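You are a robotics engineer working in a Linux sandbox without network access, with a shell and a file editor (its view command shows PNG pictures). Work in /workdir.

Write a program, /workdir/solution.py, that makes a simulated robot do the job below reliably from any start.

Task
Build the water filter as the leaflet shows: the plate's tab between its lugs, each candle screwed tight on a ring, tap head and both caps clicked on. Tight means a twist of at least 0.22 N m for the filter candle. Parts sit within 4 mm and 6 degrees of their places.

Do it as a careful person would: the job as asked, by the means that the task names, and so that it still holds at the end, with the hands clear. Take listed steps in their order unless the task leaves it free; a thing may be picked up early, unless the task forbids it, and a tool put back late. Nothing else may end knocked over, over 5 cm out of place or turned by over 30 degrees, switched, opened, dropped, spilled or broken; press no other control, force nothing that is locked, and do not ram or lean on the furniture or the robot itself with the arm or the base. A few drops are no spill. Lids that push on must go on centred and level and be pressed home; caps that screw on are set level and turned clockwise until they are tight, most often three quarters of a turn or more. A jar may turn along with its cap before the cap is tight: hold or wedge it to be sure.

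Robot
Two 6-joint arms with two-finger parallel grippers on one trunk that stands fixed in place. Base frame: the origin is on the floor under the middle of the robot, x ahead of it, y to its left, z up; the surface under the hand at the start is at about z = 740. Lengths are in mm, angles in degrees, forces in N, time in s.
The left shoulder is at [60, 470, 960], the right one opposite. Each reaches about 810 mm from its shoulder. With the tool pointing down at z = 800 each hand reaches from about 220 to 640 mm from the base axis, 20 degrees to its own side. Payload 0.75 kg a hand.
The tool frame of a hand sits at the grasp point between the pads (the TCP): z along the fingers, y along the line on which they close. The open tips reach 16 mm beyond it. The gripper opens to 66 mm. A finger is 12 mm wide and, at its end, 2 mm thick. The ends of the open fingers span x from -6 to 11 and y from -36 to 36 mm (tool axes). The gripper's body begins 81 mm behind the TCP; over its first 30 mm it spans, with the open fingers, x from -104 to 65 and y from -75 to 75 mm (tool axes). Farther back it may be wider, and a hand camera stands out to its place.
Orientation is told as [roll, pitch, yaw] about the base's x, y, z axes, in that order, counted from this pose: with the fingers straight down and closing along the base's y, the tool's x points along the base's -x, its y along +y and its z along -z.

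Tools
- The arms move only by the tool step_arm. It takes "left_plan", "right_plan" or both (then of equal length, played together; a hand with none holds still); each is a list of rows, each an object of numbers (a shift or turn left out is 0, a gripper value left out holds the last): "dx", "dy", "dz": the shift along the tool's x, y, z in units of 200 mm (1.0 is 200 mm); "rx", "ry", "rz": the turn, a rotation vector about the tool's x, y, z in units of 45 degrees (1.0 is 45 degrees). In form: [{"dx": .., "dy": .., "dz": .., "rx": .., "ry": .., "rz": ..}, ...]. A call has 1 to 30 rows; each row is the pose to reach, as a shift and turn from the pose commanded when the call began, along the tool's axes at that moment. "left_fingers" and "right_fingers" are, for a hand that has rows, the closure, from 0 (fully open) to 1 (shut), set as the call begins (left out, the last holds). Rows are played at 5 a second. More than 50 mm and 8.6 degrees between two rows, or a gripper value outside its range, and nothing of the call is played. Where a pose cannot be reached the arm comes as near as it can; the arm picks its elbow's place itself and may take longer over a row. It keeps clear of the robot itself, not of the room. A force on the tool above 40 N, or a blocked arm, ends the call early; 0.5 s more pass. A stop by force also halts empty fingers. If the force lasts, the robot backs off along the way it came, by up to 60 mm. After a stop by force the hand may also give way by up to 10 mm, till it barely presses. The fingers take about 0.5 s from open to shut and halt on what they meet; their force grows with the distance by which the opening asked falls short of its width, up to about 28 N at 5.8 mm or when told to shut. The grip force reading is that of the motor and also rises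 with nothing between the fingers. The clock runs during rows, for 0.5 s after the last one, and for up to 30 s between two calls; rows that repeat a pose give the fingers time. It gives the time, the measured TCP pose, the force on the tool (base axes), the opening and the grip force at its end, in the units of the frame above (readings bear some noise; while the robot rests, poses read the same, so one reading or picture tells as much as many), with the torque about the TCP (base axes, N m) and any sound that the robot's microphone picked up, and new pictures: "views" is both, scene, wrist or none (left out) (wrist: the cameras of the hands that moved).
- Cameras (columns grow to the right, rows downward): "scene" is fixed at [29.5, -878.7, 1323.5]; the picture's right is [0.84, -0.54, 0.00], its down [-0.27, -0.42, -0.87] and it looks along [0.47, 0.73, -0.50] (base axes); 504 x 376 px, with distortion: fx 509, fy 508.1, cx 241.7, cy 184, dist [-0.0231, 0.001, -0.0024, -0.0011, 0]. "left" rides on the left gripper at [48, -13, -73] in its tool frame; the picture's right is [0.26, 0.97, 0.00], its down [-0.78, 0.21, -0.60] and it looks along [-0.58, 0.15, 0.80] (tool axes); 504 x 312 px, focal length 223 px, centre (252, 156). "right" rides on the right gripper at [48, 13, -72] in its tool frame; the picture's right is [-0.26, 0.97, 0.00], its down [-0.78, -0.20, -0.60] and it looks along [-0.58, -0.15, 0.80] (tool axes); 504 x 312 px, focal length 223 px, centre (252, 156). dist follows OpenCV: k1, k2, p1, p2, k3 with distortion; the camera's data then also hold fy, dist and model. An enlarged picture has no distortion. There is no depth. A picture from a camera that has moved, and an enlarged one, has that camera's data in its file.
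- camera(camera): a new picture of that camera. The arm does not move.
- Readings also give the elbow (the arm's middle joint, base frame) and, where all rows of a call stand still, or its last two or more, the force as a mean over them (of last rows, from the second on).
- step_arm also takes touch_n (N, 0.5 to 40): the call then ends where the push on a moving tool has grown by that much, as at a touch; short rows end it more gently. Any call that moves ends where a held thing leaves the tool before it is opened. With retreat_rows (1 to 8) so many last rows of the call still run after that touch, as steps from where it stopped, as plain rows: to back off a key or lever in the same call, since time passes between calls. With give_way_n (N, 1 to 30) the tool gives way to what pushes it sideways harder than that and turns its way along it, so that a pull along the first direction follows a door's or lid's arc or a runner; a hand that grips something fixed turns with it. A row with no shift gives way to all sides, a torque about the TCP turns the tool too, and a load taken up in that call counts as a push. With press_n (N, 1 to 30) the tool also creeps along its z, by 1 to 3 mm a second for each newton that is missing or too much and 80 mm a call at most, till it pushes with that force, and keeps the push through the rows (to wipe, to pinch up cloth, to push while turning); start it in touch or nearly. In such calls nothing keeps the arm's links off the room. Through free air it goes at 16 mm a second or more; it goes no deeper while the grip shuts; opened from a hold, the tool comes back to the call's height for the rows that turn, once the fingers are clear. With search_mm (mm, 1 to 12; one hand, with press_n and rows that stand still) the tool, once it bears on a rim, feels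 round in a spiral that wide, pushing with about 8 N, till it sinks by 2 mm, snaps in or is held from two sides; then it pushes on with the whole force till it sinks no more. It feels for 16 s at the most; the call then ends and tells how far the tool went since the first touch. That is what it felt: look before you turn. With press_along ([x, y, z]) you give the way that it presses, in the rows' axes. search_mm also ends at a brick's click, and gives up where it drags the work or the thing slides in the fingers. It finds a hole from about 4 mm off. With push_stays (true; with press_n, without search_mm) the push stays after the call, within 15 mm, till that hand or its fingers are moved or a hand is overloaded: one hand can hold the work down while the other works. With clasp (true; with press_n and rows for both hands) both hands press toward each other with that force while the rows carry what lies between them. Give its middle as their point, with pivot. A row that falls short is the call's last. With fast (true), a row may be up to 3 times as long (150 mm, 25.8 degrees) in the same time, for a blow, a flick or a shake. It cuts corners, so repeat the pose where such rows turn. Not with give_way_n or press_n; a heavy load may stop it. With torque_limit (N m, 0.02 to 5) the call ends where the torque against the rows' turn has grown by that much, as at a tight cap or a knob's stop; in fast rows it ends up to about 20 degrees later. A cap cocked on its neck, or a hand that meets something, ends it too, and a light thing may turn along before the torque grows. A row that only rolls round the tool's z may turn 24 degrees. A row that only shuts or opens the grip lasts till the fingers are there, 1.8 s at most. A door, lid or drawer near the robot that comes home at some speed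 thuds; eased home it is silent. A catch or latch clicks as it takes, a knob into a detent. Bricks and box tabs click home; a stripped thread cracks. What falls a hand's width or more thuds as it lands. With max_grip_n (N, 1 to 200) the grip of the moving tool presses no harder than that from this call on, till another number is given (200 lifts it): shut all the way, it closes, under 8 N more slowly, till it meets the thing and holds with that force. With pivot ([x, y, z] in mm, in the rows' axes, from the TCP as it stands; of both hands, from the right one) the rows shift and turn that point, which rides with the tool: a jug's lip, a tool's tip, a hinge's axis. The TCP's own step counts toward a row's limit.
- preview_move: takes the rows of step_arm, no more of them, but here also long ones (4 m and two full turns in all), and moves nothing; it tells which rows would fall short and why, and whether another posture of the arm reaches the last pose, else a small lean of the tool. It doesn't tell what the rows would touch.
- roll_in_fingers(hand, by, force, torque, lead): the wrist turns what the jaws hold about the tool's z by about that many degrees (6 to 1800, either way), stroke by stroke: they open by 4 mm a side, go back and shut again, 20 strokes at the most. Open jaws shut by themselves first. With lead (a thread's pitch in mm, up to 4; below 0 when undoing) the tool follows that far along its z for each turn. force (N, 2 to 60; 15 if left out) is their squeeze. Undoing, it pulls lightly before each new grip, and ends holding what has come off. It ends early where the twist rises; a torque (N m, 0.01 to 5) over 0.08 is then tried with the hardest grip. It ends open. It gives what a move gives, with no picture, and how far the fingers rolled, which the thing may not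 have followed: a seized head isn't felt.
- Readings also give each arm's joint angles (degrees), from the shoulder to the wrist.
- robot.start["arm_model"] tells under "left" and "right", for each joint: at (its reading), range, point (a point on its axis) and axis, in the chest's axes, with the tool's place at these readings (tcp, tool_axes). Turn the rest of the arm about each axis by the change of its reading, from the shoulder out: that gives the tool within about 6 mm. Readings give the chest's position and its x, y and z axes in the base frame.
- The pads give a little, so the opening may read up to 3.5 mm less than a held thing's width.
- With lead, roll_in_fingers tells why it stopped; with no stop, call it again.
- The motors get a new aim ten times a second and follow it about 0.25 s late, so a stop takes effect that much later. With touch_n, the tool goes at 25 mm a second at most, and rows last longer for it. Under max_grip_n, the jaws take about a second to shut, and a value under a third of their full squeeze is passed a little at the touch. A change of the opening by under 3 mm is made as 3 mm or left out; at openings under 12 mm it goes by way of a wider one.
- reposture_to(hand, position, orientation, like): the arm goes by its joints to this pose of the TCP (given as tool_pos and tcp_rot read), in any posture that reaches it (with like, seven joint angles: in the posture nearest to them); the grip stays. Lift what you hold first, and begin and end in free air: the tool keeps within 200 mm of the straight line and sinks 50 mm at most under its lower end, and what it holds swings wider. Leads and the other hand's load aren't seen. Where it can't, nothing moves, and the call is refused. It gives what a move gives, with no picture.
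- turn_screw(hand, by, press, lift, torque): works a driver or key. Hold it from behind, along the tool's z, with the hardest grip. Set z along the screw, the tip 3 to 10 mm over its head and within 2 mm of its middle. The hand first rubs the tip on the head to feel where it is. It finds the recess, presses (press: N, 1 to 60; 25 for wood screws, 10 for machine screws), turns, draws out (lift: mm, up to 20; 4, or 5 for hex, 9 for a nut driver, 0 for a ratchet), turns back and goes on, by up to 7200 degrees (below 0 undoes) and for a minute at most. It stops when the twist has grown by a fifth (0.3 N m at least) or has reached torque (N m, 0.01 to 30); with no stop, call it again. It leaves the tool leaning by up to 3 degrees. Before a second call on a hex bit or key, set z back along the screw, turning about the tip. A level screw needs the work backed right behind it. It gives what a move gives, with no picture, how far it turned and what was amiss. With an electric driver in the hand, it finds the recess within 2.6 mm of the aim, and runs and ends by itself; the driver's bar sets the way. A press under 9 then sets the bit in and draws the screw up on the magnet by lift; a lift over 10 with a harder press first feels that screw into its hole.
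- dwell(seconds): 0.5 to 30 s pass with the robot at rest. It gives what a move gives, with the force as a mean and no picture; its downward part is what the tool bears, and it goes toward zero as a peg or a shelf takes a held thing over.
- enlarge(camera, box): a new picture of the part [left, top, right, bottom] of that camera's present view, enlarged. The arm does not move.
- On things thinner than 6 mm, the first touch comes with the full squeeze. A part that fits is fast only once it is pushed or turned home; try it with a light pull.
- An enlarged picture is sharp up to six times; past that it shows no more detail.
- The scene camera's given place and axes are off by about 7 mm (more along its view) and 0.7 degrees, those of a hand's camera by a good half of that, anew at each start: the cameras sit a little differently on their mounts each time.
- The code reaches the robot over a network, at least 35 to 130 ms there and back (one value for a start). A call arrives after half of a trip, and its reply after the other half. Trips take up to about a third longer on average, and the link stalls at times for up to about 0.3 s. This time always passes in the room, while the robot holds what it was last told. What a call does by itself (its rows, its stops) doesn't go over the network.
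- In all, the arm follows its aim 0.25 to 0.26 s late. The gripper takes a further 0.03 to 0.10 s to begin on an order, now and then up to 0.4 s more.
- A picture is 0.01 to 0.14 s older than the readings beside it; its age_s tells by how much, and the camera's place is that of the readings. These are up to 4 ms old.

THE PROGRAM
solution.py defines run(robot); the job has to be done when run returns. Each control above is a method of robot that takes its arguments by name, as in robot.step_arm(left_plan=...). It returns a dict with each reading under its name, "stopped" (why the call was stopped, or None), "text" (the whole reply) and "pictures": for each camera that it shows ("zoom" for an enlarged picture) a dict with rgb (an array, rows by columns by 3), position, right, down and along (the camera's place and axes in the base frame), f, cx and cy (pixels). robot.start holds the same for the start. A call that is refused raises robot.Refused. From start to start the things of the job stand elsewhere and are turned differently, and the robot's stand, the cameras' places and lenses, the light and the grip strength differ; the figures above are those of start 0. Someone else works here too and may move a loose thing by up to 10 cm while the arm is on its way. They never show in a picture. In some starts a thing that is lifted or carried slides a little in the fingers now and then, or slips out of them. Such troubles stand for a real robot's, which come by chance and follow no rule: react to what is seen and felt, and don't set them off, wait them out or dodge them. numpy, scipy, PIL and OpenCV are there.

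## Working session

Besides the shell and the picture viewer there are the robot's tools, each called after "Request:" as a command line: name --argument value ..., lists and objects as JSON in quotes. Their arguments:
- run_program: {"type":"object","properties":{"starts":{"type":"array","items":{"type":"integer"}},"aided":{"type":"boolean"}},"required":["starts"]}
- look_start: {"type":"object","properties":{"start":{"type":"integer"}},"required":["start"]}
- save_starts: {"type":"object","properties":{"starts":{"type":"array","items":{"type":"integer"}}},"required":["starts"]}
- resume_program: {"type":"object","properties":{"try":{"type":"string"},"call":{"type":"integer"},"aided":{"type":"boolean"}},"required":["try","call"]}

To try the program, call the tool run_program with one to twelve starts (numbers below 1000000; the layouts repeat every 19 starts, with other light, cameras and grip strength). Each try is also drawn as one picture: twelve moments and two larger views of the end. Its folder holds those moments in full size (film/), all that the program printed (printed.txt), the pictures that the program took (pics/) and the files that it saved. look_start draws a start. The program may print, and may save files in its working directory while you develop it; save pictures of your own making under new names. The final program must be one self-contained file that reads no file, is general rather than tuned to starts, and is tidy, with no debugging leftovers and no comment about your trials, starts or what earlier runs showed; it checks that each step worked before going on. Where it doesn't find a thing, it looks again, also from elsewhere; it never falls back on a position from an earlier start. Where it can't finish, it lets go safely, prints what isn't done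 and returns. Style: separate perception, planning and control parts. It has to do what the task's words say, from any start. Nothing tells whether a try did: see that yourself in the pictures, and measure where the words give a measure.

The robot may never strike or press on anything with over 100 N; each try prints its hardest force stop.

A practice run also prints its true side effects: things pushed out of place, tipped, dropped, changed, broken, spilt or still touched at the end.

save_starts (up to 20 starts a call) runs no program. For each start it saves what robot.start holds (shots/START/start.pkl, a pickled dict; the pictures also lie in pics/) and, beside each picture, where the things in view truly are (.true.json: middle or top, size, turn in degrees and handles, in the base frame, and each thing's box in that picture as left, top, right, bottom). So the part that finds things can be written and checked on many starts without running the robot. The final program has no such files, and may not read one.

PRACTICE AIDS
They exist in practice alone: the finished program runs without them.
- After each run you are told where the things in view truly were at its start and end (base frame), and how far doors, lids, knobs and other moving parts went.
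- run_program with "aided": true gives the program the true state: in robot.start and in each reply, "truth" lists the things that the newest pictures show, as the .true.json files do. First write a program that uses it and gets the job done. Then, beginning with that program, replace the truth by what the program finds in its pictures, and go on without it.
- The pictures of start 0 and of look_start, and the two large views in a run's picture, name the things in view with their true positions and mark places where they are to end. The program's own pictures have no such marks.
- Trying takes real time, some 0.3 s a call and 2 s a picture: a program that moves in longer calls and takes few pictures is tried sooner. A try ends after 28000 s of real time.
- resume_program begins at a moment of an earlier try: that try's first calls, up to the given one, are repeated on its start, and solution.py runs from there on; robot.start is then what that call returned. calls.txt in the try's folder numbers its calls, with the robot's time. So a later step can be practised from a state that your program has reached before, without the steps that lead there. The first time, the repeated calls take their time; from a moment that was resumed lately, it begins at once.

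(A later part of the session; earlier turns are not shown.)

```bash
cd /workdir; cat src2/job.py src2/work.py
```

```text
from work import *

# =============================================================================
# The job
# =============================================================================

ATTEMPTS = 8


def misfit(room, part, seat):
    """How far a part is beside and above its seat, and by how much it leans or is turned."""
    T = inverse(room.seat_pose(seat)) @ part.pose
    turn = norm(rot_log(T[:3, :3])) if seat.kind in KEYED else angle_between(axis_of(T), UP)
    return norm(T[:2, 3]), float(T[2, 3]), turn


def has_entered(room, part, seat):
    beside, above, turn = misfit(room, part, seat)
    return beside < 4.0 and abs(above) < seat.catch + 3.5 and turn < 6.0


def sits_well(room, part, seat, fast):
    """Whether a part is as near to its seat as it should be; one that has been felt to go fast may read less well."""
    beside, above, turn = misfit(room, part, seat)
    if fast:
        return beside < 4.0 and abs(above) < 4.0 and turn < 8.0
    return beside < 3.3 and abs(above) < 2.0 and turn < (4.0 if seat.kind in KEYED or part.shape.size < 60.0 else 1.5)


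class Job(Worker):
    """The leaflet's steps, each of which is checked and tried again if need be."""

    def steps(self):
        return ([(f"calibrating the {arm.side} arm", functools.partial(self.calibrate, arm)) for arm in self.arms]
                + [("finding the parts", self.survey), ("placing the tank", self.place_tank)]
                + [(f"fitting the {seat.kind}", functools.partial(self.install, seat)) for seat in LEAFLET])

    def next_move(self, parts, goal):
        """The first of some parts that an arm can bring nearer to the goal, and the transfer that does so."""
        for part in parts:
            self.review(part)
            transfer = next_transfer(self.room, self.arms, self.right, part, goal)
            if transfer is not None:
                return part, transfer
        raise Setback(f"no arm can take the {parts[0].kind} where it is")

    def clear_lane(self, lane):
        """Moves one part that is in the tank's way, or stands up a candle that might roll; tells whether there was one."""
        room, blockers = self.room, lane.blockers()
        room.reserved = lane.ground_taken()
        rolling = [part for part in room.of_kind("candle") if part.lean > 45.0]
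        parts = sorted({*blockers, *rolling}, key=lambda part: (part not in rolling, -part.shape.size, span(self.right, part.centre)))
        if parts:
            part, transfer = self.next_move(parts, None)
            self.pick(transfer.arm, part, transfer.grasp)
            self.set_down(transfer.arm, transfer.goal)
        return bool(parts)

    def place_tank(self):
        """Slides the tank to where the right arm can reach all over it with the fingers pointing down."""
        room, tank = self.room, self.room.the("tank")
        for _ in range(16):
            if is_building_site(room, self.right, tank):
                room.reserved = ()
                return self.study(self.right, tank)
            lane = Lane(room, self.right, self.arms)
            if not self.clear_lane(lane):
                self.drag(*lane.next_drag(self.arms))
                self.review(tank)
                self.take_rest(tank)
        raise Setback("the tank is not within reach yet")

    def fetch(self, seat):
        """Gets a part for a seat into the right hand, by way of rests on the board if need be."""
        room = self.room
        for _ in range(5):
            parts = sorted((part for part in room.of_kind(seat.kind) if not part.seat),
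                           key=lambda part: span(self.right, part.centre) + 3.0 * min(part.lean, 20.0) ** 2)
            goal = seat_goal(room, seat)
            part, transfer = self.next_move(parts, goal)
            self.pick(transfer.arm, part, transfer.grasp)
            if transfer.goal is goal:
                return part
            self.set_down(transfer.arm, transfer.goal)
        raise Setback(f"the {seat.kind} is not within reach yet")

    def install(self, seat):
        """Puts a part into its seat, or goes on with one that has entered it, and makes it fast."""
        room, arm = self.room, self.right
        part = next((part for part in room.of_kind(seat.kind) if not part.seat and has_entered(room, part, seat)), None)
        entered = part is not None and seat.catch > 0.0
        if entered:
            self.take_hold(arm, part, grasp_in_seat(room, arm, part, seat))
            home = shifted(arm.tool, -UP * max(misfit(room, part, seat)[1] - 1.5, 0.0))
        else:
            part = self.fetch(seat)
            home = self.insert(arm, seat)
        axis = axis_of(room.seat_pose(seat))
        try:
            if seat.screws:
                self.screw(arm, home, axis, 0.0 if entered else THREAD)
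            elif entered:
                self.press(arm, axis)
            fast = seat.screws or seat.clicks and arm.clicked
        finally:
            if arm.held is not None:
                self.let_go(arm, slid(room.seat_pose(seat), arm.tool @ arm.in_hand), LOOSE)
        if not self.inspect(arm, part) and not fast:
            part.lost = True
            raise Setback(f"the {seat.kind} does not show in its place")
        if not sits_well(room, part, seat, fast) or seat.clicks and not fast and misfit(room, part, seat)[1] > 0.7:
            raise Setback(f"the {seat.kind} does not sit right")
        part.seat = seat
        part.rests_like(room.seat_pose(seat), SEATED)
        self.watcher.calibration.solve()

    def free_hands(self):
        """Gets both hands empty and clear of things."""
        for arm in self.arms:
            if arm.held is not None:
                with contextlib.suppress(Setback):
                    self.check_grip(arm)
            if arm not in self.parked:
                self.back_off(arm)
            if arm.held is not None:
                self.put_away(arm)

    def persist(self, name, step):
        """Tries a step till it works; tells whether it did."""
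        for attempt in range(ATTEMPTS):
            try:
                if attempt:
                    self.free_hands()
                    if self.room.board is not None:
                        self.find_lost()
                step()
                return True
            except (Setback, self.right.robot.Refused) as setback:
                print(f"While {name}: {setback}.")
        return False

    def withdraw(self):
        """Leaves whatever the hands hold on a support, and parks them."""
        for arm in self.arms:
            for action in (lambda arm: self.free_hands(), lambda arm: arm.held and self.let_down(arm), self.park):
                with contextlib.suppress(Setback, arm.robot.Refused):
                    action(arm)


def run(robot):
    job = Job(robot)
    steps = job.steps()
    while steps and job.persist(*steps[0]):
        steps.pop(0)
    job.withdraw()
    print("Not done: " + ", ".join(name for name, _ in steps) + "." if steps else "The filter is built.")
from move import *

# =============================================================================
# Control: taking, carrying and fitting parts
# =============================================================================

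GRIP = {"ring": 6.0}
TANK_DRAG = 4.0
PITCH, THREAD, STROKE = 2.0, 1080.0, 240.0
TIGHT = 0.34  # N m above the twist of a candle that runs free, which leaves a margin over the 0.22 that are asked for

# Shifts and turns of a part, one after the other, when it lands on the rim of its seat.
PECKS = ([np.zeros(6)] * 2 + [np.r_[bearing(a) * 1.5, 0.0, 0.0, 1.5 * (-1) ** k] for k, a in enumerate((0, 180, 120, 300, 240, 60))]
         + [np.r_[bearing(a) * 3.0, 0.0, 0.0, 0.0] for a in (0, 180, 90, 270, 45, 225, 135, 315)])


def aligned(arm, goal, any_turn):
    """The tool pose near the present one that has the held part at the goal pose."""
    held = (arm.tool @ arm.in_hand)[:3, :3]
    R = rot_between(held[:, 2], axis_of(goal)) @ held if any_turn else goal[:3, :3]
    return pose(place_of(goal), R) @ inverse(arm.in_hand)


def height_over(arm, T, axis):
    return float((place_of(arm.tool) - place_of(T)) @ axis)


class Worker(Scout):
    """The two arms at work. The right one builds; the left one brings what the right cannot reach."""

    # ----- taking

    def confirm(self, arm, part, slack, steady):
        """Measures a part that is about to be taken; a plan that was made for it holds only if it has kept still."""
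        before = part.pose
        if not self.watcher.measure(arm, part, slack):
            part.lost = True
            raise Setback(f"the {part.kind} is not where it was")
        change = difference(part.pose @ part.stay.middle, before @ part.stay.middle)
        if norm(change[:3]) > steady or angle_between(axis_of(part.pose), axis_of(before)) > steady:
            raise Setback(f"the {part.kind} has moved")

    def review(self, part):
        """Looks from above whether a part and its tall neighbours are still where they were."""
        arm = self.arm_for(part.centre)
        self.look(arm, part.centre, max(240.0, 2.4 * part.shape.size))
        part.renew()
        self.confirm(arm, part, 20.0, 30.0)
        for neighbour in self.watcher.missing_neighbours(arm, part.centre):
            neighbour.lost = True
        self.find_lost()

    def approach(self, arm, part, grasp):
        """Goes to just before a grasp, measuring the part from afar and from close by where the camera shows it."""
        tool, slack = part.pose @ grasp.pose, 20.0
        arm.open()
        for distance in (min(2.0 * part.shape.size - 30.0, 130.0), min(part.shape.size + 20.0, 75.0)):
            q = posture(arm, shifted(tool, -axis_of(tool) * distance))
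            if distance > 60.0 and q is not None and free_gap(self.room, arm, q) > 6.0:
                self.travel(arm, q)
                self.confirm(arm, part, slack, 0.6 * slack)
                slack = 10.0
                break
        self.travel(arm, posture(arm, grasp.drawn_back(part.pose @ grasp.pose)))
        if self.watcher.share_seen(arm, part, arm.tool) > 0.25:
            self.confirm(arm, part, slack, 0.6 * slack)
        arm.settle(grasp.drawn_back(part.pose @ grasp.pose), 1.5, 3)

    def take_hold(self, arm, part, grasp):
        self.approach(arm, part, grasp)
        tool = part.pose @ grasp.pose
        arm.open(grasp.opening)
        arm.glide(tool, step=8.0)
        arm.settle(tool, 0.8, 2)
        arm.shut(GRIP.get(part.kind, 200))
        arm.take(part, grasp)
        self.check_grip(arm)
        if arm.opening > grasp.width + (4.0 if grasp.on_wall else 1.5):
            self.let_go(arm, part.pose, LOOSE)
            raise Setback(f"the {part.kind} is askew between the fingers")

    def check_grip(self, arm):
        """Makes sure that the part is between the fingers; if it is not, it counts as lost."""
        part, width = arm.held, arm.grasp.width
        if not max(0.7 * width - 3.0, arm.empty_opening + 0.4) < arm.opening < width + 8.0:
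            arm.release()
            part.lost = True
            raise Setback(f"the {part.kind} is not between the fingers")

    def pick(self, arm, part, grasp):
        self.take_hold(arm, part, grasp)
        on_filter = part.centre[2] > TABLE_TOP + 190.0
        lifted = shifted(arm.tool, UP * (130.0 if on_filter and part.kind == "barrel" else 45.0))
        arm.glide(lifted, step=8.0)
        self.check_grip(arm)
        arm.trim += np.clip(arm.line(lifted)[-1] - arm.joints, -1.5, 1.5)
        self.watcher.measure_in_hand(arm)

    # ----- carrying and leaving

    def hold_over(self, arm, goal):
        """Carries the held part to high above its goal."""
        way = way_as_held(self.room, arm, goal)
        if way is None:
            raise Setback(f"the {arm.held.kind} cannot be brought to its place as it is held")
        self.travel(arm, arm.linkage.inverse(shifted(way[1], UP * goal.rise)))
        self.check_grip(arm)
        return self.watcher.measure_in_hand(arm)

    def lower(self, arm, T, axis, beyond=7.0):
        """Goes down the axis, past pose T if need be, till the tool is held up; returns its height over T then."""
        aim = height = height_over(arm, T, axis)
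        free = max(arm.force @ axis, 0.0)
        while height - aim < (2.5 if arm.force @ axis > free + 9.0 else 5.0) and height > -beyond:
            aim -= 2.5
            arm.glide(shifted(T, axis * aim))
            height = height_over(arm, T, axis)
        return height

    def let_go(self, arm, expected, spread):
        """Opens the fingers with no push on the part, and draws them back."""
        arm.held.expect(expected, spread)
        arm.release()
        arm.glide(arm.grasp.drawn_back(arm.tool), step=10.0)

    def set_down(self, arm, goal):
        self.hold_over(arm, goal)
        tool = aligned(arm, goal.pose, goal.any_turn)
        arm.glide(shifted(tool, UP * 8.0), step=8.0)
        arm.settle(shifted(tool, UP * 6.0), 1.5, 1)
        self.lower(arm, tool, UP)
        rest = slid(tool @ arm.in_hand, arm.tool @ arm.in_hand)
        self.let_go(arm, rest, STANDING if angle_between(axis_of(rest), UP) < 1.0 else LOOSE)

    def put_away(self, arm):
        """Sets the held part down on any free place to which it can be brought as it is held."""
        part = arm.held
        if part.kind == "tank":
            return self.leave_tank(arm)
        for lean in (0.0, *OTHER_RESTS.get(part.kind, ())):
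            for goal in resting_goals(self.room, arm, self.right, part, lean, 10):
                if way_as_held(self.room, arm, goal) is not None:
                    return self.set_down(arm, goal)
        return self.let_down(arm)

    def let_down(self, arm):
        """Lowers the held part straight down till it rests on something, and leaves it there."""
        part = arm.held
        with contextlib.suppress(Setback):
            self.lower(arm, shifted(arm.tool, UP * (TABLE_TOP - lowest(arm, arm.joints))), UP)
        self.let_go(arm, arm.tool @ arm.in_hand, LOOSE)
        part.lost = True

    # ----- moving the tank

    def heave(self, arm, poses):
        """Goes through some poses with the tank in tow, and goes on after a stop that only friction has caused."""
        path = [arm.linkage.inverse(T) for T in poses]
        for _ in range(3):
            if any(q is None for q in path):
                raise Setback(f"the tank is beyond the {arm.side} arm's reach")
            try:
                return arm.follow(path, push=TANK_DRAG * unit((place_of(poses[-1]) - place_of(arm.tool)) * [1.0, 1.0, 0.0]) + UP * 2.0)
            except Setback:
                self.check_grip(arm)
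                nearest = int(np.argmin([np.abs(q - arm.joints).max() for q in path]))
                path = path[min(nearest + 1, len(path) - 1):]
        raise Setback("the tank is stuck")

    def drag(self, arm, grasp, poses):
        """Slides the tank through some poses; the hand makes up for how it turns between the fingers."""
        tank = self.room.the("tank")
        self.take_hold(arm, tank, grasp)
        slip = pose()
        for first in range(0, len(poses), 4):
            self.heave(arm, [T @ inverse(slip) @ grasp.pose for T in poses[first:first + 4]])
            self.check_grip(arm)
            self.watcher.measure_in_hand(arm)
            slip = inverse(slid(poses[0], arm.tool @ inverse(grasp.pose))) @ slid(poses[0], arm.tool @ arm.in_hand)
        self.leave_tank(arm)

    def leave_tank(self, arm):
        T = arm.tool @ arm.in_hand
        rest = slid(pose(UP * self.room.ground(place_of(T))), T)
        self.lower(arm, slid(rest @ arm.grasp.pose, arm.tool), UP, 2.0)
        self.let_go(arm, slid(rest, arm.tool @ arm.in_hand), LOOSE)

    # ----- fitting

    def lose_filter(self):
        for part in self.room.stack():
            part.lost = True
        raise Setback("the filter has moved")

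    def measure_filter(self, arm, datum, steady):
        """Measures one part of the filter and has the others follow it."""
        before, stay = datum.pose, datum.stay
        found = self.watcher.measure(arm, datum, 12.0, steady)
        if datum.stay is not stay:
            self.room.move_stack(before, datum.pose, [datum])
        return found

    def gauge(self, arm):
        """Measures a clear part in the hand over the dark board, against which alone its rim shows well."""
        for goal in dark_goals(self.room, arm, arm.held):
            if way_as_held(self.room, arm, goal) is not None and self.hold_over(arm, goal):
                return

    def hover(self, arm, seat):
        """Brings the held part to high over its seat, and makes sure of where the filter stands."""
        datum, clear = self.room.datum(), arm.held.shape.clear
        if clear:
            self.gauge(arm)
        self.hold_over(arm, seat_goal(self.room, seat))
        if self.watcher.share_seen(arm, datum, arm.tool) > 0.2 and not self.measure_filter(arm, datum, 4.0 if clear else 2.0):
            self.lose_filter()
        goal = self.room.seat_pose(seat)
        arm.settle(shifted(aligned(arm, goal, seat.kind not in KEYED), axis_of(goal) * seat.rise), 1.5, 2)

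    def hook_in(self, arm, seat, home):
        """Dips the far side of a part that is held by its wall into the seat, and slides it on till the near side follows."""
        foot = place_of(home @ arm.in_hand)
        near = unit((place_of(home) - foot) * [1.0, 1.0, 0.0])
        dipped = turned(home, rot(np.cross(near, UP) * 2.5), foot + near * 82.0)
        short = shifted(dipped, near * 3.5)
        arm.settle(shifted(short, UP * (seat.entry + 14.0)), 0.6)
        arm.glide(shifted(short, UP * (seat.entry + 3.0)), step=4.0)
        arm.settle(shifted(short, UP * (seat.entry + 2.0)), 1.0, 2)
        arm.glide(shifted(dipped, UP * (seat.entry + 1.0) - near * 1.5), step=2.0)
        arm.glide(shifted(home, UP * 3.0 - near * 1.0), step=2.0)

    def peck(self, arm, seat, offset):
        """Lets the held part down once, at an offset from its seat; returns the tool's home pose if it has gone in."""
        goal, any_turn = self.room.seat_pose(seat), seat.kind not in KEYED
        axis = axis_of(goal)
        arm.glide(shifted(aligned(arm, goal, any_turn), axis * (seat.entry + 12.0)), step=10.0)
        self.check_grip(arm)
        self.watcher.measure_in_hand(arm)
        home = aligned(arm, nudged(goal, offset, place_of(goal)), any_turn)
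        if arm.grasp.on_wall:
            self.hook_in(arm, seat, home)
        else:
            arm.settle(shifted(home, axis * (seat.entry + 8.0)), 0.5)
            arm.glide(shifted(home, axis * (seat.entry + 4.0)))
            arm.settle(shifted(home, axis * (seat.entry + 3.0)), 0.7, 2)
        height = self.lower(arm, home, axis)
        if height <= -7.0:
            self.lose_filter()
        if seat.clicks and height < seat.entry - 1.5:
            self.press(arm, axis)
        return home if arm.clicked or height_over(arm, home, axis) < seat.catch + 3.5 else None

    def lift_out(self, arm, seat):
        """Lifts the held part straight up till it is clear of the filter."""
        left = seat.rise - (place_of(arm.tool @ arm.in_hand) - place_of(self.room.seat_pose(seat)))[2]
        arm.glide(shifted(arm.tool, UP * max(left, 5.0)), step=10.0)

    def insert(self, arm, seat):
        """Lets the held part down into its seat, feeling round for it if it lands on the rim."""
        self.hover(arm, seat)
        try:
            for offset in PECKS:
                home = self.peck(arm, seat, offset)
                if home is not None:
                    return home
                if arm.held.shape.clear:
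                    self.lift_out(arm, seat)
                    self.hover(arm, seat)
            raise Setback(f"the {seat.kind} does not go into its place")
        except Setback:
            if arm.held is not None:
                self.lift_out(arm, seat)
            raise

    def press(self, arm, axis):
        """Pushes harder and harder along the axis till a click is heard."""
        start, correction = arm.tool, np.zeros(6)
        for force in np.arange(9.0, 45.0, 3.0):
            if arm.clicked or arm.force @ axis > 33.0:
                break
            drift = difference(start, arm.tool)
            depth = drift[:3] @ axis
            correction += 0.5 * np.r_[drift[:3] - depth * axis, drift[3:]]
            arm.glide(shifted(nudged(start, correction, place_of(start)), -axis * (depth + 1.0)), push=-axis * force)
        return arm.clicked

    def regrip(self, arm, T):
        """Opens the fingers round the held part, winds the wrist back and takes hold again at about pose T."""
        arm.open(arm.grasp.width + 10.0)
        arm.fix_aim()
        q = arm.line(T)[-1]
        q[5] = -arm.linkage.mirror * STROKE / 2
        arm.follow(joint_line(arm.joints, q))
        arm.settle(arm.linkage.forward(q), 0.8, 2)
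        arm.shut()
        self.check_grip(arm)

    def tighten(self, arm, axis, free):
        """Turns on in small steps; tells whether the twist has grown to that of a tight candle."""
        twists = []
        for _ in range(16):
            arm.roll(0.8 if twists and twists[-1] > 0.12 else 1.5)
            twists.append(arm.moment @ axis - free)
            if len(twists) > 1 and min(twists[-2:]) > TIGHT - 0.08 and twists[-1] > TIGHT:
                return True
        return min(twists[-4:]) > TIGHT - 0.07

    def screw(self, arm, home, axis, left):
        """Screws the held candle down to its home pose, by about so many degrees, till it is tight."""
        foot = place_of(home @ arm.in_hand)
        centred = pose(foot + axis * ((place_of(home) - foot) @ axis), rot_between(axis_of(home), -axis) @ home[:3, :3])
        running = [0.08]
        while left > -THREAD:
            if arm.linkage.mirror * arm.joints[5] > STROKE / 2 - 45.0:
                self.regrip(arm, shifted(centred, axis * max(left, 0.0) / 360.0 * PITCH))
            start, ending = arm.joints[5], left < 60.0
            if arm.aim_known:
                arm.follow([arm.joints], push=-axis * (12.0 if ending else 7.0))
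            room_to_turn = STROKE / 2 + 30.0 - arm.linkage.mirror * start
            stopped = arm.roll(min(room_to_turn, 58.0 if ending else left - 30.0), 2.0 if ending else 8.3, torque_limit=0.22)
            left -= max(abs(arm.joints[5] - start), 20.0)
            free = float(np.median(running))
            if not stopped and arm.moment @ axis < free + 0.17:
                running.append(arm.moment @ axis)
            elif self.tighten(arm, axis, free):
                arm.open(arm.grasp.width + 10.0)
                return
        raise Setback("the candle does not get tight")

    def inspect(self, arm, part):
        """Measures a part on the filter from two sides, and the filter with it; tells whether the part is there."""
        room, datum = self.room, self.room.datum()
        datum.renew()
        seen = 0
        for wish in TWO_SIDES:
            self.look(arm, part.centre, max(140.0, 2.0 * part.shape.size), wish)
            seen += self.watcher.measure(arm, part, 8.0, 8.0)
            if not part.shape.clear and self.watcher.share_seen(arm, datum, arm.tool) > 0.2:
                before = datum.pose
                self.watcher.measure(arm, datum, 8.0, 8.0)
                room.move_stack(before, datum.pose, [datum])
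        return seen > 0
```

```bash
cd /workdir; cat src2/move.py src2/watch.py src2/arm.py
```

```text
from watch import *

# =============================================================================
# Control: moving about and looking
# =============================================================================

# Sides, tilts and rolls of the looks at the tank that bring out an arm's errors.
CALIBRATION_LOOKS = [(0, 10, 0), (-30, 20, 70), (30, 30, -70), (20, 10, 130), (-20, 10, -130)]
TWO_SIDES = [(-20.0, 10.0, 50.0), (20.0, 10.0, -50.0)]
TABLE_MIDDLE, TABLE_HALF = vec(500.0, 0.0, BOARD_TOP), (260.0, 620.0)


class Scout:
    """The two arms as they move about and look. Only one moves at a time, while the other is parked."""

    def __init__(self, robot):
        self.left, self.right = Arm(robot, "left"), Arm(robot, "right")
        self.arms, self.room = (self.right, self.left), Room()
        self.watcher, self.parked = Watcher(self.room, self.arms), set()

    def _go(self, arm, q):
        if q is None:
            raise Setback(f"a pose is beyond the {arm.side} arm's reach")
        arm.fix_aim()
        arm.follow(route(self.room, arm, q), learn=arm.held is None)

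    def park(self, arm):
        if arm not in self.parked:
            self._go(arm, posture(arm, pose([295.0, arm.linkage.shoulder[1] * 0.9, 1140.0], tool_axes(0.0))))
            self.parked.add(arm)

    def travel(self, arm, q):
        self.park(self.left if arm is self.right else self.right)
        self.parked.discard(arm)
        self._go(arm, q)

    def look(self, arm, point, distance, wish=(0.0, 10.0, 0.0)):
        if arm.held is None:
            arm.open()
        self.travel(arm, find_look(self.room, arm, point, distance, wish))

    def arm_for(self, point):
        """The arm that is best placed to look at a point."""
        return min(self.arms, key=lambda arm: span(arm, point) + 60.0 * (arm in self.parked) + 300.0 * (arm.held is not None))

    # ----- calibrating

    def spot_tank(self, arm):
        """Finds the tank and its turn with an arm that is not calibrated yet."""
        tank = self.room.the("tank")
        for x, y in ((450.0, 0.0), (560.0, -150.0), (560.0, 150.0)):
            self.look(arm, vec(x, y, 800.0), 480.0, (0.0, 20.0, 0.0))
            sweep = Sweep([arm.photograph()], self.room.ground)
            for _, T in sweep.candidates(tank.shape, turns_of(pose(), 90.0), TABLE_MIDDLE, (240.0, 360.0), 2):
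                near_side = unit((arm.linkage.shoulder - place_of(T)) * [1.0, 1.0, 0.0]) * 50.0
                self.look(arm, apply(T, tank.shape.centre) + near_side, 380.0)
                fit = self.watcher.sight_tank(arm, turns_of(T, 90.0), 50.0)
                if fit is not None:
                    tank.expect(slid(pose(UP * BOARD_TOP), fit.pose), STANDING)
                    return self.watcher.calibration.add(arm, tank.stay, fit)
        raise Setback("the tank is not to be seen")

    def calibrate(self, arm):
        """Looks at the tank from several sides, and at last from the first again to be sure that it kept still."""
        tank, calibration = self.room.the("tank"), self.watcher.calibration
        arm.feel_empty_grip()
        arm.open()
        if not tank.stay.sightings:
            self.spot_tank(arm)
        postures = [find_look(self.room, arm, apply(tank.pose, [30.0, 0.0, 120.0]), 330.0, wish) for wish in CALIBRATION_LOOKS]
        seen_from = []

        def sight(q, steady):
            self.travel(arm, q)
            fit = self.watcher.sight_tank(arm, [tank.pose], 45.0 if len(seen_from) < 2 else 25.0)
            if fit is not None and norm(apply(fit.pose, tank.shape.centre) - tank.centre) < steady:
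                calibration.add(arm, tank.stay, fit)
                seen_from.append(q)
                return True
            return False

        missed = [q for q in postures if not sight(q, 15.0 if len(seen_from) > 2 else 60.0)]
        for q in missed if len(seen_from) > 2 else ():
            sight(q, 15.0)
        if len(seen_from) < 4 or not sight(seen_from[0], 4.0):
            calibration.forget(arm)
            tank.renew()
            raise Setback("the tank has not kept still in the pictures")

    # ----- searching

    def sweep(self, points, distance=350.0):
        """Looks down on each of some points."""
        views = []
        for arm in sorted(self.arms, key=lambda arm: arm in self.parked):
            for point in [point for point in points if (point[1] > 0.0) == (arm is self.left)]:
                try:
                    self.look(arm, point, distance, (0.0, 0.0, 0.0))
                    views.append(arm.photograph())
                except Setback:
                    self.back_off(arm)
        return views

    def identify(self, part, guesses):
        """Looks at a part from two sides where a search has proposed it; tells whether it is there."""
        centre = apply(guesses[0], part.shape.centre)
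        arm, distance = self.arm_for(centre), max(260.0, 2.4 * part.shape.size)
        seen = 0
        for wish in TWO_SIDES + [(0.0, 0.0, 0.0)]:
            if seen < 2:
                self.look(arm, centre, distance, wish)
                seen += self.watcher.measure(arm, part, 8.0, 10.0) if seen else self.watcher.identify(arm, part, guesses)
        if seen == 2:
            part.lost = False
            self.take_rest(part)
        return seen == 2

    def study(self, arm, part):
        """Measures a part from three sides."""
        part.renew()
        for wish in ((0.0, 0.0, 0.0), (20.0, 10.0, 80.0), (-20.0, 10.0, -80.0)):
            self.look(arm, part.centre, 2.0 * part.shape.size, wish)
            if not self.watcher.measure(arm, part, 20.0, 8.0):
                part.lost = True
                raise Setback(f"the {part.kind} is not where it was")

    def take_rest(self, part):
        """Trusts the level of the board or the table more than the pictures for a part that stands on it."""
        foot = place_of(part.pose)
        levels = self.room.ground(foot) + vec(0.0, HOLDERS[part.kind][1] if part.kind in HOLDERS else 0.0)
        level = levels[np.abs(levels - foot[2]).argmin()]
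        if part.lean < 3.0 and abs(foot[2] - level) < 3.5:
            part.rests_like(pose(UP * level), STANDING)
            self.watcher.calibration.solve()

    def search_stack(self, views, middle, half):
        """Looks for the tank with all that has been fitted to it, as one thing."""
        room, tank = self.room, self.room.the("tank")
        whole = Part("tank", tank.pose, joined([(part.shape, inverse(tank.pose) @ part.pose) for part in room.stack()]))
        for guesses in Sweep(views, room.ground).proposals("tank", whole.shape, middle, half, 2, False):
            if self.identify(whole, guesses) and whole.lean < 8.0:
                room.move_stack(tank.pose, whole.pose, [tank])
                tank.expect(whole.stay.expected, whole.stay.spread)
                tank.stay.pose = whole.pose
                for part in room.stack():
                    part.lost = False
                return

    def search(self, views, middle, half, thorough):
        """Looks for the lost parts within a rectangle of the table, first in some views and then from close by."""
        room = self.room
        if room.the("tank").lost:
            self.search_stack(views, middle, half)
        sweep = Sweep(views, room.ground)
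        for shape, T in room.things() + [room.leaflet]:
            sweep.explain(shape, T)
        for kind in dict.fromkeys(INVENTORY[1:]):
            lost = [part for part in room.of_kind(kind) if part.lost and not part.seat]
            for guesses in sweep.proposals(kind, SHAPES[kind], middle, half, len(lost) + 2, thorough) if lost else ():
                if self.identify(lost[0], guesses):
                    sweep.explain(lost[0].shape, lost.pop(0).pose)
                if not lost:
                    break

    def table_points(self, ys):
        rows = (330.0, 470.0, 610.0)
        return [vec(x, y, BOARD_TOP) for k, y in enumerate(ys) for x in (rows if k % 2 else rows[::-1])]

    def survey(self):
        """Finds the board and the parts on it."""
        room = self.room
        views = self.sweep(self.table_points((110.0, 280.0, 450.0, -450.0, -280.0, -110.0)))
        room.board = find_board(views, place_of(room.the("tank").pose))
        self.search(views, place_of(room.board), BOARD_HALF + [40.0, 110.0], False)
        self.find_lost()
        room.holders = [(HOLDERS[part.kind][0], part.stay) for part in room.parts if part.kind in HOLDERS]

    def find_lost(self):
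        """Looks round the place where a lost part was last, and failing that all over the table."""
        for part in self.room.parts:
            if part.lost and not part.seat and part.centre[:2].any():
                middle = vec(*part.centre[:2], BOARD_TOP)
                self.search(self.sweep(middle + circle(90.0, count=4)), middle, (170.0, 170.0), True)
        if any(part.lost for part in self.room.parts):
            views = self.sweep(self.table_points((90.0, 260.0, 430.0, 580.0, -760.0, -600.0, -430.0, -260.0, -90.0)), 320.0)
            self.search(views, TABLE_MIDDLE - [0.0, 100.0, 0.0], (260.0, 760.0), True)
        for part in self.room.parts:
            if part.lost:
                raise Setback(f"the {part.kind} is not to be found")

    def back_off(self, arm):
        """Draws the hand back from whatever it is close to: along the fingers if it is empty, else upwards."""
        if free_gap(self.room, arm, arm.joints) < 15.0 or not arm.aim_known:
            away = -axis_of(arm.tool) if arm.held is None else UP
            with contextlib.suppress(Setback):
                arm.glide(shifted(arm.tool, away * 35.0), step=10.0)
from haul import *
from find import *

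# =============================================================================
# Perception: measuring the parts with the hands' cameras
# =============================================================================

GOOD_FIT = 0.36
UNCALIBRATED = vec(30.0, 30.0, 30.0, 5.0, 5.0, 8.0)
IN_HAND_SPREAD = vec(3.0, 0.8, 3.0, 2.0, 5.0, 2.5)


class Watcher:
    """Keeps the room's poses and the arms' calibration true to the pictures."""

    def __init__(self, room, arms):
        self.room, self.calibration = room, Calibration(arms)

    def _prepared(self, view, arm, part):
        """The view, told what may hide the part; through a clear part the lines of other things show, too."""
        view.blockers = self.room.things([part, arm.held])
        if arm.held not in (None, part):
            view.blockers.append((arm.held.shape, view.pose @ inverse(arm.mount) @ arm.in_hand))
        for shape, T in view.blockers if part.shape.clear else ():
            view.hide_edges(shape, T, 2.0)
        return view

    def view_of(self, arm, part, T, margin):
        return self._prepared(arm.photograph(apply(T, part.shape.hull), margin), arm, part)

    def share_seen(self, arm, part, tool):
        """The share of a part's edges that the camera would show at this tool pose."""
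        edges = Edges(part.shape, part.pose, self._prepared(arm.placed(arm.lens, tool), arm, part))
        return len(edges.points) / max(edges.total, 1)

    def _is_other(self, arm, part, fit):
        """Whether a fit has found another part of the same kind."""
        twins = [other for other in self.room.of_kind(part.kind) if other not in (part, arm.held) and not other.lost]
        return any(norm(other.centre - apply(fit.pose, part.shape.centre)) < 20.0 for other in twins)

    def sight_tank(self, arm, guesses, slack):
        """The fit of the tank and of its turn in the view of an arm that may not be calibrated yet, or None."""
        tank = self.room.the("tank")
        view = self.view_of(arm, tank, guesses[0], slack + 10.0)
        fit = best_fit(tank.shape, guesses, view, slack, UNCALIBRATED)
        if len(guesses) > 1:
            fit = best_fit(tank.shape, turns_of(fit.pose, 12.0), view, 4.0, UNCALIBRATED)
        return fit if fit.score > GOOD_FIT + 0.06 else None

    def identify(self, arm, part, guesses):
        """Tells whether the part has about one of these poses, and if so takes that for its pose."""
        view = self.view_of(arm, part, guesses[0], 30.0)
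        lying = [T for T in guesses if 60.0 < angle_between(axis_of(T), UP) < 120.0]
        guesses = guesses + [turned(T, rot_z(180.0), apply(T, part.shape.centre)) for T in lying]
        if part.kind in KEYED:
            guesses = turns_of(guesses[0], 120.0)
        fits = [best_fit(part.shape, [T], view, 16.0, vec(15, 15, 5, 6, 6, 8), reach=4.0) for T in guesses]
        if part.kind == "plate":
            fit = max(fits, key=lambda fit: tab_score(fit.pose, view))
            fit.score *= tab_score(fit.pose, view) > CHANCE
        else:
            fit = max(fits, key=lambda fit: fit.gain * (1.2 if angle_between(axis_of(fit.pose), UP) < 10.0 else 1.0))
        if fit.score < GOOD_FIT + 0.04 or fit.share < 0.3 or self._is_other(arm, part, fit):
            return False
        part.expect(fit.pose, LOOSE)
        self.calibration.add(arm, part.stay, fit)
        return True

    def measure(self, arm, part, slack=8.0, steady=3.0):
        """Looks for a part within some slack of its pose. Where it has moved more than steady, a new stay begins."""
        view = self.view_of(arm, part, part.pose, slack + 4.0)
        spread = np.r_[slack, slack, part.stay.spread[2:5] + [0.8, 0.4, 0.4], 5.0]
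        turns = np.arange(-24.0, 25.0, 6.0) if part.kind in KEYED and slack > 15.0 else [0.0]
        guesses = [part.pose @ pose(R=rot_z(turn)) for turn in sorted(turns, key=abs)]
        fit = best_fit(part.shape, guesses, view, slack, spread, reach=part.stay.spread[3] / 3.0)
        if fit.score < GOOD_FIT or self._is_other(arm, part, fit):
            return False
        if part.kind == "plate":
            here, *elsewhere = [tab_score(T, view) for T in turns_of(fit.pose, 120.0)]
            if max(elsewhere) > max(GOOD_FIT, 2.0 * here):
                return False
        turn = abs(wrap(yaw_of(fit.pose) - yaw_of(part.pose))) if part.kind in KEYED else 0.0
        if norm(apply(fit.pose, part.shape.centre) - part.centre) > steady or turn > 2.5:
            part.renew(fit.pose)
        self.calibration.add(arm, part.stay, fit)
        return True

    def missing_neighbours(self, arm, point):
        """The tall parts near a point that the camera should show where they are believed to be, but does not."""
        picture, missing = arm.photograph(), []
        for part in self.room.parts:
            if part is not arm.held and not part.lost and not part.seat and part.shape.size > 50.0 \
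                    and norm((part.centre - point)[:2]) < 200.0 + part.shape.size:
                view = self._prepared(arm.placed(picture, arm.tool), arm, part)
                edges = Edges(part.shape, part.pose, view)
                if len(edges.points) > 0.6 * edges.total and \
                        best_fit(part.shape, [part.pose], view, 10.0, STANDING).score < GOOD_FIT - 0.06:
                    missing.append(part)
        return missing

    def measure_in_hand(self, arm):
        """Finds how the held part lies between the fingers; a clear one shows well enough only over the dark board."""
        part, T = arm.held, arm.tool @ arm.in_hand
        if part.shape.clear and self.room.ground(place_of(T), -50.0) < BOARD_TOP:
            return False
        view = self.view_of(arm, part, T, 10.0)
        tool = arm.tool
        T, pads = tool @ arm.in_hand, apply(tool, [PAD_MIDDLE, 0.0, 6.0])
        stiffness, pivot = stiffness_along(tool, IN_HAND_SPREAD), apply(inverse(T), pads)
        swings = [turned(T, rot_z(angle), pads) for angle in ((0, -2, 2, -4, 4, -6, 6) if arm.grasp.on_wall else (0,))]
        fit = best_fit(part.shape, swings, view, 4.0, stiffness, pivot)
        if fit.share < 0.14 or fit.share < 0.2 and not arm.grasp.on_wall:
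            return False
        if fit.score < GOOD_FIT + 0.08:
            slips = [shifted(turned(T, rot(tool[:3, 1] * angle), pads), -UP * sink)
                     for angle in (0, -10, 10, -22, 22, -36, 36) for sink in (0.0, 7.0)]
            other = best_fit(part.shape, slips, view, 12.0, stiffness, pivot)
            fit = other if other.score > fit.score + 0.08 and other.share > 0.14 else fit
        found = fit.score > (GOOD_FIT + 0.2 if part.shape.clear else GOOD_FIT - 0.06)
        if found:
            arm.in_hand = inverse(tool) @ fit.pose
        return found
from kin import *
from calib import *

# =============================================================================
# Control: one arm
# =============================================================================

FULL_OPENING = 66.0
JOINT_STIFFNESS = vec(2.0, 2.8, 5.0, 1.0, 1.0, 0.3)  # N m per degree

# How far (degrees) a command has to lead each joint against friction and the arm's weight, when the joint
# rises and when it falls: a share for each of the arm's three levers, and a constant.
LAGS = np.array([
    [[0, 0, 0, 0.2], [-1.77, -0.66, -0.66, 0.33], [-0.38, -2.34, 0, 0.63], [0, 0, 0, 0.15], [0, 0, -1.1, 0.3], [0, 0, 0, 0.2]],
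    [[0, 0, 0, -0.15], [-5.25, -2.79, -2.95, -0.61], [-0.27, -3.76, 0, 0.07], [0, 0, 0, -0.13], [0, 0, -1.1, -0.25],
     [0, 0, 0, -0.15]]])


def angles_to_axes(angles):
    return Rotation.from_euler("xyz", angles, degrees=True).as_matrix() @ FINGERS_DOWN


def axes_to_angles(R):
    return Rotation.from_matrix(R @ FINGERS_DOWN).as_euler("xyz", degrees=True)


def row_for(step):
    return dict(zip(("dx", "dy", "dz", "rx", "ry", "rz"), np.r_[step[:3, 3] / 200.0, rot_log(step[:3, :3]) / 45.0].tolist()))


class Arm:
    """One arm with its gripper and camera. Its tool pose is the true one, as far as the calibration knows it."""

    def __init__(self, robot, side):
        self.robot, self.side = robot, side
        model, chest = robot.start["arm_model"][side], np.array(robot.start["chest position"])
        self.as_read, self.linkage = Linkage(model, chest), Linkage(model, chest)
        self.held, self.in_hand, self.grasp, self.weight, self.empty_opening = None, None, None, 0.0, 0.0
        self.trim, self.bare_trim, self.sounds = np.zeros((2, 6)), np.zeros((2, 6)), []
        self._note(robot.start)
        self._lose_aim()
        self.lens = View(robot.start["pictures"][side])
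        self.given_mount = self.lens.pose = inverse(self.read) @ self.lens.pose
        self.finger_fit = sight_fingers(self.lens, self.opening)
        self.correct(np.zeros(len(ERROR_SPREAD)))

    def correct(self, errors):
        self.errors, self.linkage.offsets = errors, errors[:6]
        self.linkage.base = pose(self.linkage.shoulder + errors[6:9], rot([*errors[9:11], 0.0]))
        self.mount = self.given_mount @ pose(errors[11:14], rot(errors[14:]))

    @property
    def tool(self):
        return self.linkage.forward(self.joints)

    @property
    def clicked(self):
        return any("snap" in sound or "click" in sound for sound in self.sounds)

    def _note(self, reply):
        self.joints = np.array(reply[self.side + "_joint angles"])[JOINTS]
        self._note_pose(pose(reply[self.side + "_tool_pos"], angles_to_axes(reply[self.side + "_tcp_rot"])))
        self.opening = reply[self.side + "_grip_width"]
        self.force = np.array(reply[self.side + "_contact_force"])
        self.moment = np.array(reply[self.side + "_moment"])
        self.sounds += [line for line in reply.get("text", "").splitlines() if line.startswith("heard")]
        return reply

    def _note_pose(self, read):
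        """Takes the joints from the pose as read, which has finer digits than they have."""
        solved = self.as_read.inverse(read)
        self.read = read
        if solved is not None and np.abs(solved - self.joints).max() < 20.0:
            self.joints = solved

    def _lose_aim(self):
        self.aim, self.aim_known = self.read, False

    def lags(self, q):
        """How far each joint's command has to lead the joint, when it rises and when it falls."""
        return LAGS @ np.r_[self.linkage.levers(q), 1.0] + self.trim + self.lead_for(q, UP * self.weight)

    def lead_for(self, q, force):
        """How far the joints' commands have to lead for the TCP to exert a force."""
        return np.degrees(self.linkage.jacobian(q)[:3].T @ force) / 1000.0 / JOINT_STIFFNESS if force.any() else 0.0

    def fix_aim(self):
        """Gives the arm an absolute command, so that the relative rows start from a known pose. Needs free air."""
        if not self.aim_known:
            aim = self.as_read.forward(self.joints + self.lags(self.joints).mean(0))
            try:
                self._note(self.robot.reposture_to(hand=self.side, position=place_of(aim).tolist(),
                                                   orientation=axes_to_angles(aim[:3, :3]).tolist()))
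                self.aim, self.aim_known = aim, True
            except self.robot.Refused:
                pass

    def play(self, commands, **options):
        """Plays joint commands as rows; returns why they were stopped, if they were."""
        poses = [self.aim]
        for command in commands:
            poses += between(poses[-1], self.as_read.forward(command), 48.0, 8.3)
        return self._play_poses(poses, options)

    def roll(self, angle, step=8.3, **options):
        """Turns the tool about its own axis and leaves the rest of the command as it is."""
        count = int(abs(angle) / step) + 1
        return self._play_poses([self.aim @ pose(R=rot_z(a)) for a in np.linspace(0.0, angle, count + 1)], options)

    def _play_poses(self, poses, options):
        for first in range(1, len(poses), 30):
            rows = [row_for(inverse(self.aim) @ T) for T in poses[first:first + 30]]
            reply = self._note(self.robot.step_arm(**{self.side + "_plan": rows}, **options))
            self.aim = poses[first + len(rows) - 1]
            if reply["stopped"] or "reach" in reply["text"]:
                self._lose_aim()
                return reply["stopped"] or "out of reach"
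        return None

    def follow(self, path, learn=False, push=None, **options):
        """Goes along a joint path, with each command led by what friction, weight and a push will take from it."""
        at, way, commands = self.joints, np.zeros(6), []
        for q in path:
            moving = np.abs(q - at) > 0.05
            way = np.where(moving, np.sign(q - at), way)
            rising, falling = self.lags(q)
            side = way.copy()
            if self.weight > 5.0:
                side[1:3] = np.where(way[1:3] == 0, 0.6 * way[2:0:-1], way[1:3])
            lead = (rising + falling + side * (rising - falling)) / 2 + (0.0 if push is None else self.lead_for(q, push))
            if not commands and len(path) > 1:
                commands.append(at + lead)
            at = np.where(moving, q, at)
            commands.append(at + lead)
        stopped = self.play(commands + commands[-1:], **options)
        if stopped:
            raise Setback(f"the {self.side} arm stopped: {stopped}")
        if learn:
            miss = np.clip(at - self.joints, -0.8, 0.8) * np.abs(way)
            self.trim += 0.3 * miss * np.where([way > 0, way < 0], 1.0, 0.5)

    def line(self, T, step=25.0):
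        """The joint path of a straight line to a pose."""
        path = [self.linkage.inverse(X) for X in between(self.tool, T, step, 6.0)]
        if any(q is None for q in path):
            raise Setback(f"a pose is beyond the {self.side} arm's reach")
        return path

    def glide(self, T, step=25.0, **options):
        self.follow(self.line(T, step), **options)

    def settle(self, T, within=0.6, tries=5):
        """Corrects the pose in free air till it is close enough; its height may be less exact."""
        for _ in range(tries):
            miss = difference(T, self.tool)
            if norm(miss[:3] * [1.0, 1.0, 0.4]) < within and norm(miss[3:]) < within:
                break
            self.glide(T, learn=True)

    def _work_fingers(self, closure, force):
        still = {self.side + "_plan": [{"dx": 0.0}] * 2, self.side + "_fingers": float(closure)}
        if self._note(self.robot.step_arm(**still, max_grip_n=force))["stopped"]:
            self._lose_aim()

    def open(self, width=FULL_OPENING):
        if abs(self.opening - width) > 3.0:
            self._work_fingers(1.0 - min(width, FULL_OPENING) / FULL_OPENING, 200)

    def shut(self, force=200):
        self._work_fingers(1.0, force)

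    def feel_empty_grip(self):
        self.shut()
        self.empty_opening = self.opening

    def take(self, part, grasp):
        self.held, self.grasp, self.in_hand, self.bare_trim = part, grasp, inverse(self.tool) @ part.pose, self.trim.copy()
        self.sounds.clear()

    def release(self):
        """Takes all push off the held part and opens the fingers."""
        self.held, self.trim, self.weight = None, self.bare_trim, 0.0
        if self.aim_known:
            self.play([self.joints + self.lags(self.joints).mean(0)] * 2)
        self.open(self.grasp.opening)

    def photograph(self, points=None, margin=0.0):
        """A view from the hand's camera with the fingers masked, enlarged to some points and a margin round them."""
        self.lens.pose = self.tool @ self.mount
        box = None if points is None else self.lens.box_round(points, margin)
        if box is None:
            view = View(self.robot.camera(camera=self.side)["pictures"][self.side])
        else:
            view = View(self.robot.enlarge(camera=self.side, box=box.tolist())["pictures"]["zoom"])
        self._note_pose(view.pose @ inverse(self.given_mount))
        return self.placed(view, self.tool)

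    def placed(self, view, tool):
        """The view as the camera has it at this tool pose."""
        view.pose, view.hidden = tool @ self.mount, np.zeros_like(view.hidden)
        for piece in Fingers(self.opening).pieces():
            view.hide(apply(tool, piece), 0.8)
        return view
```

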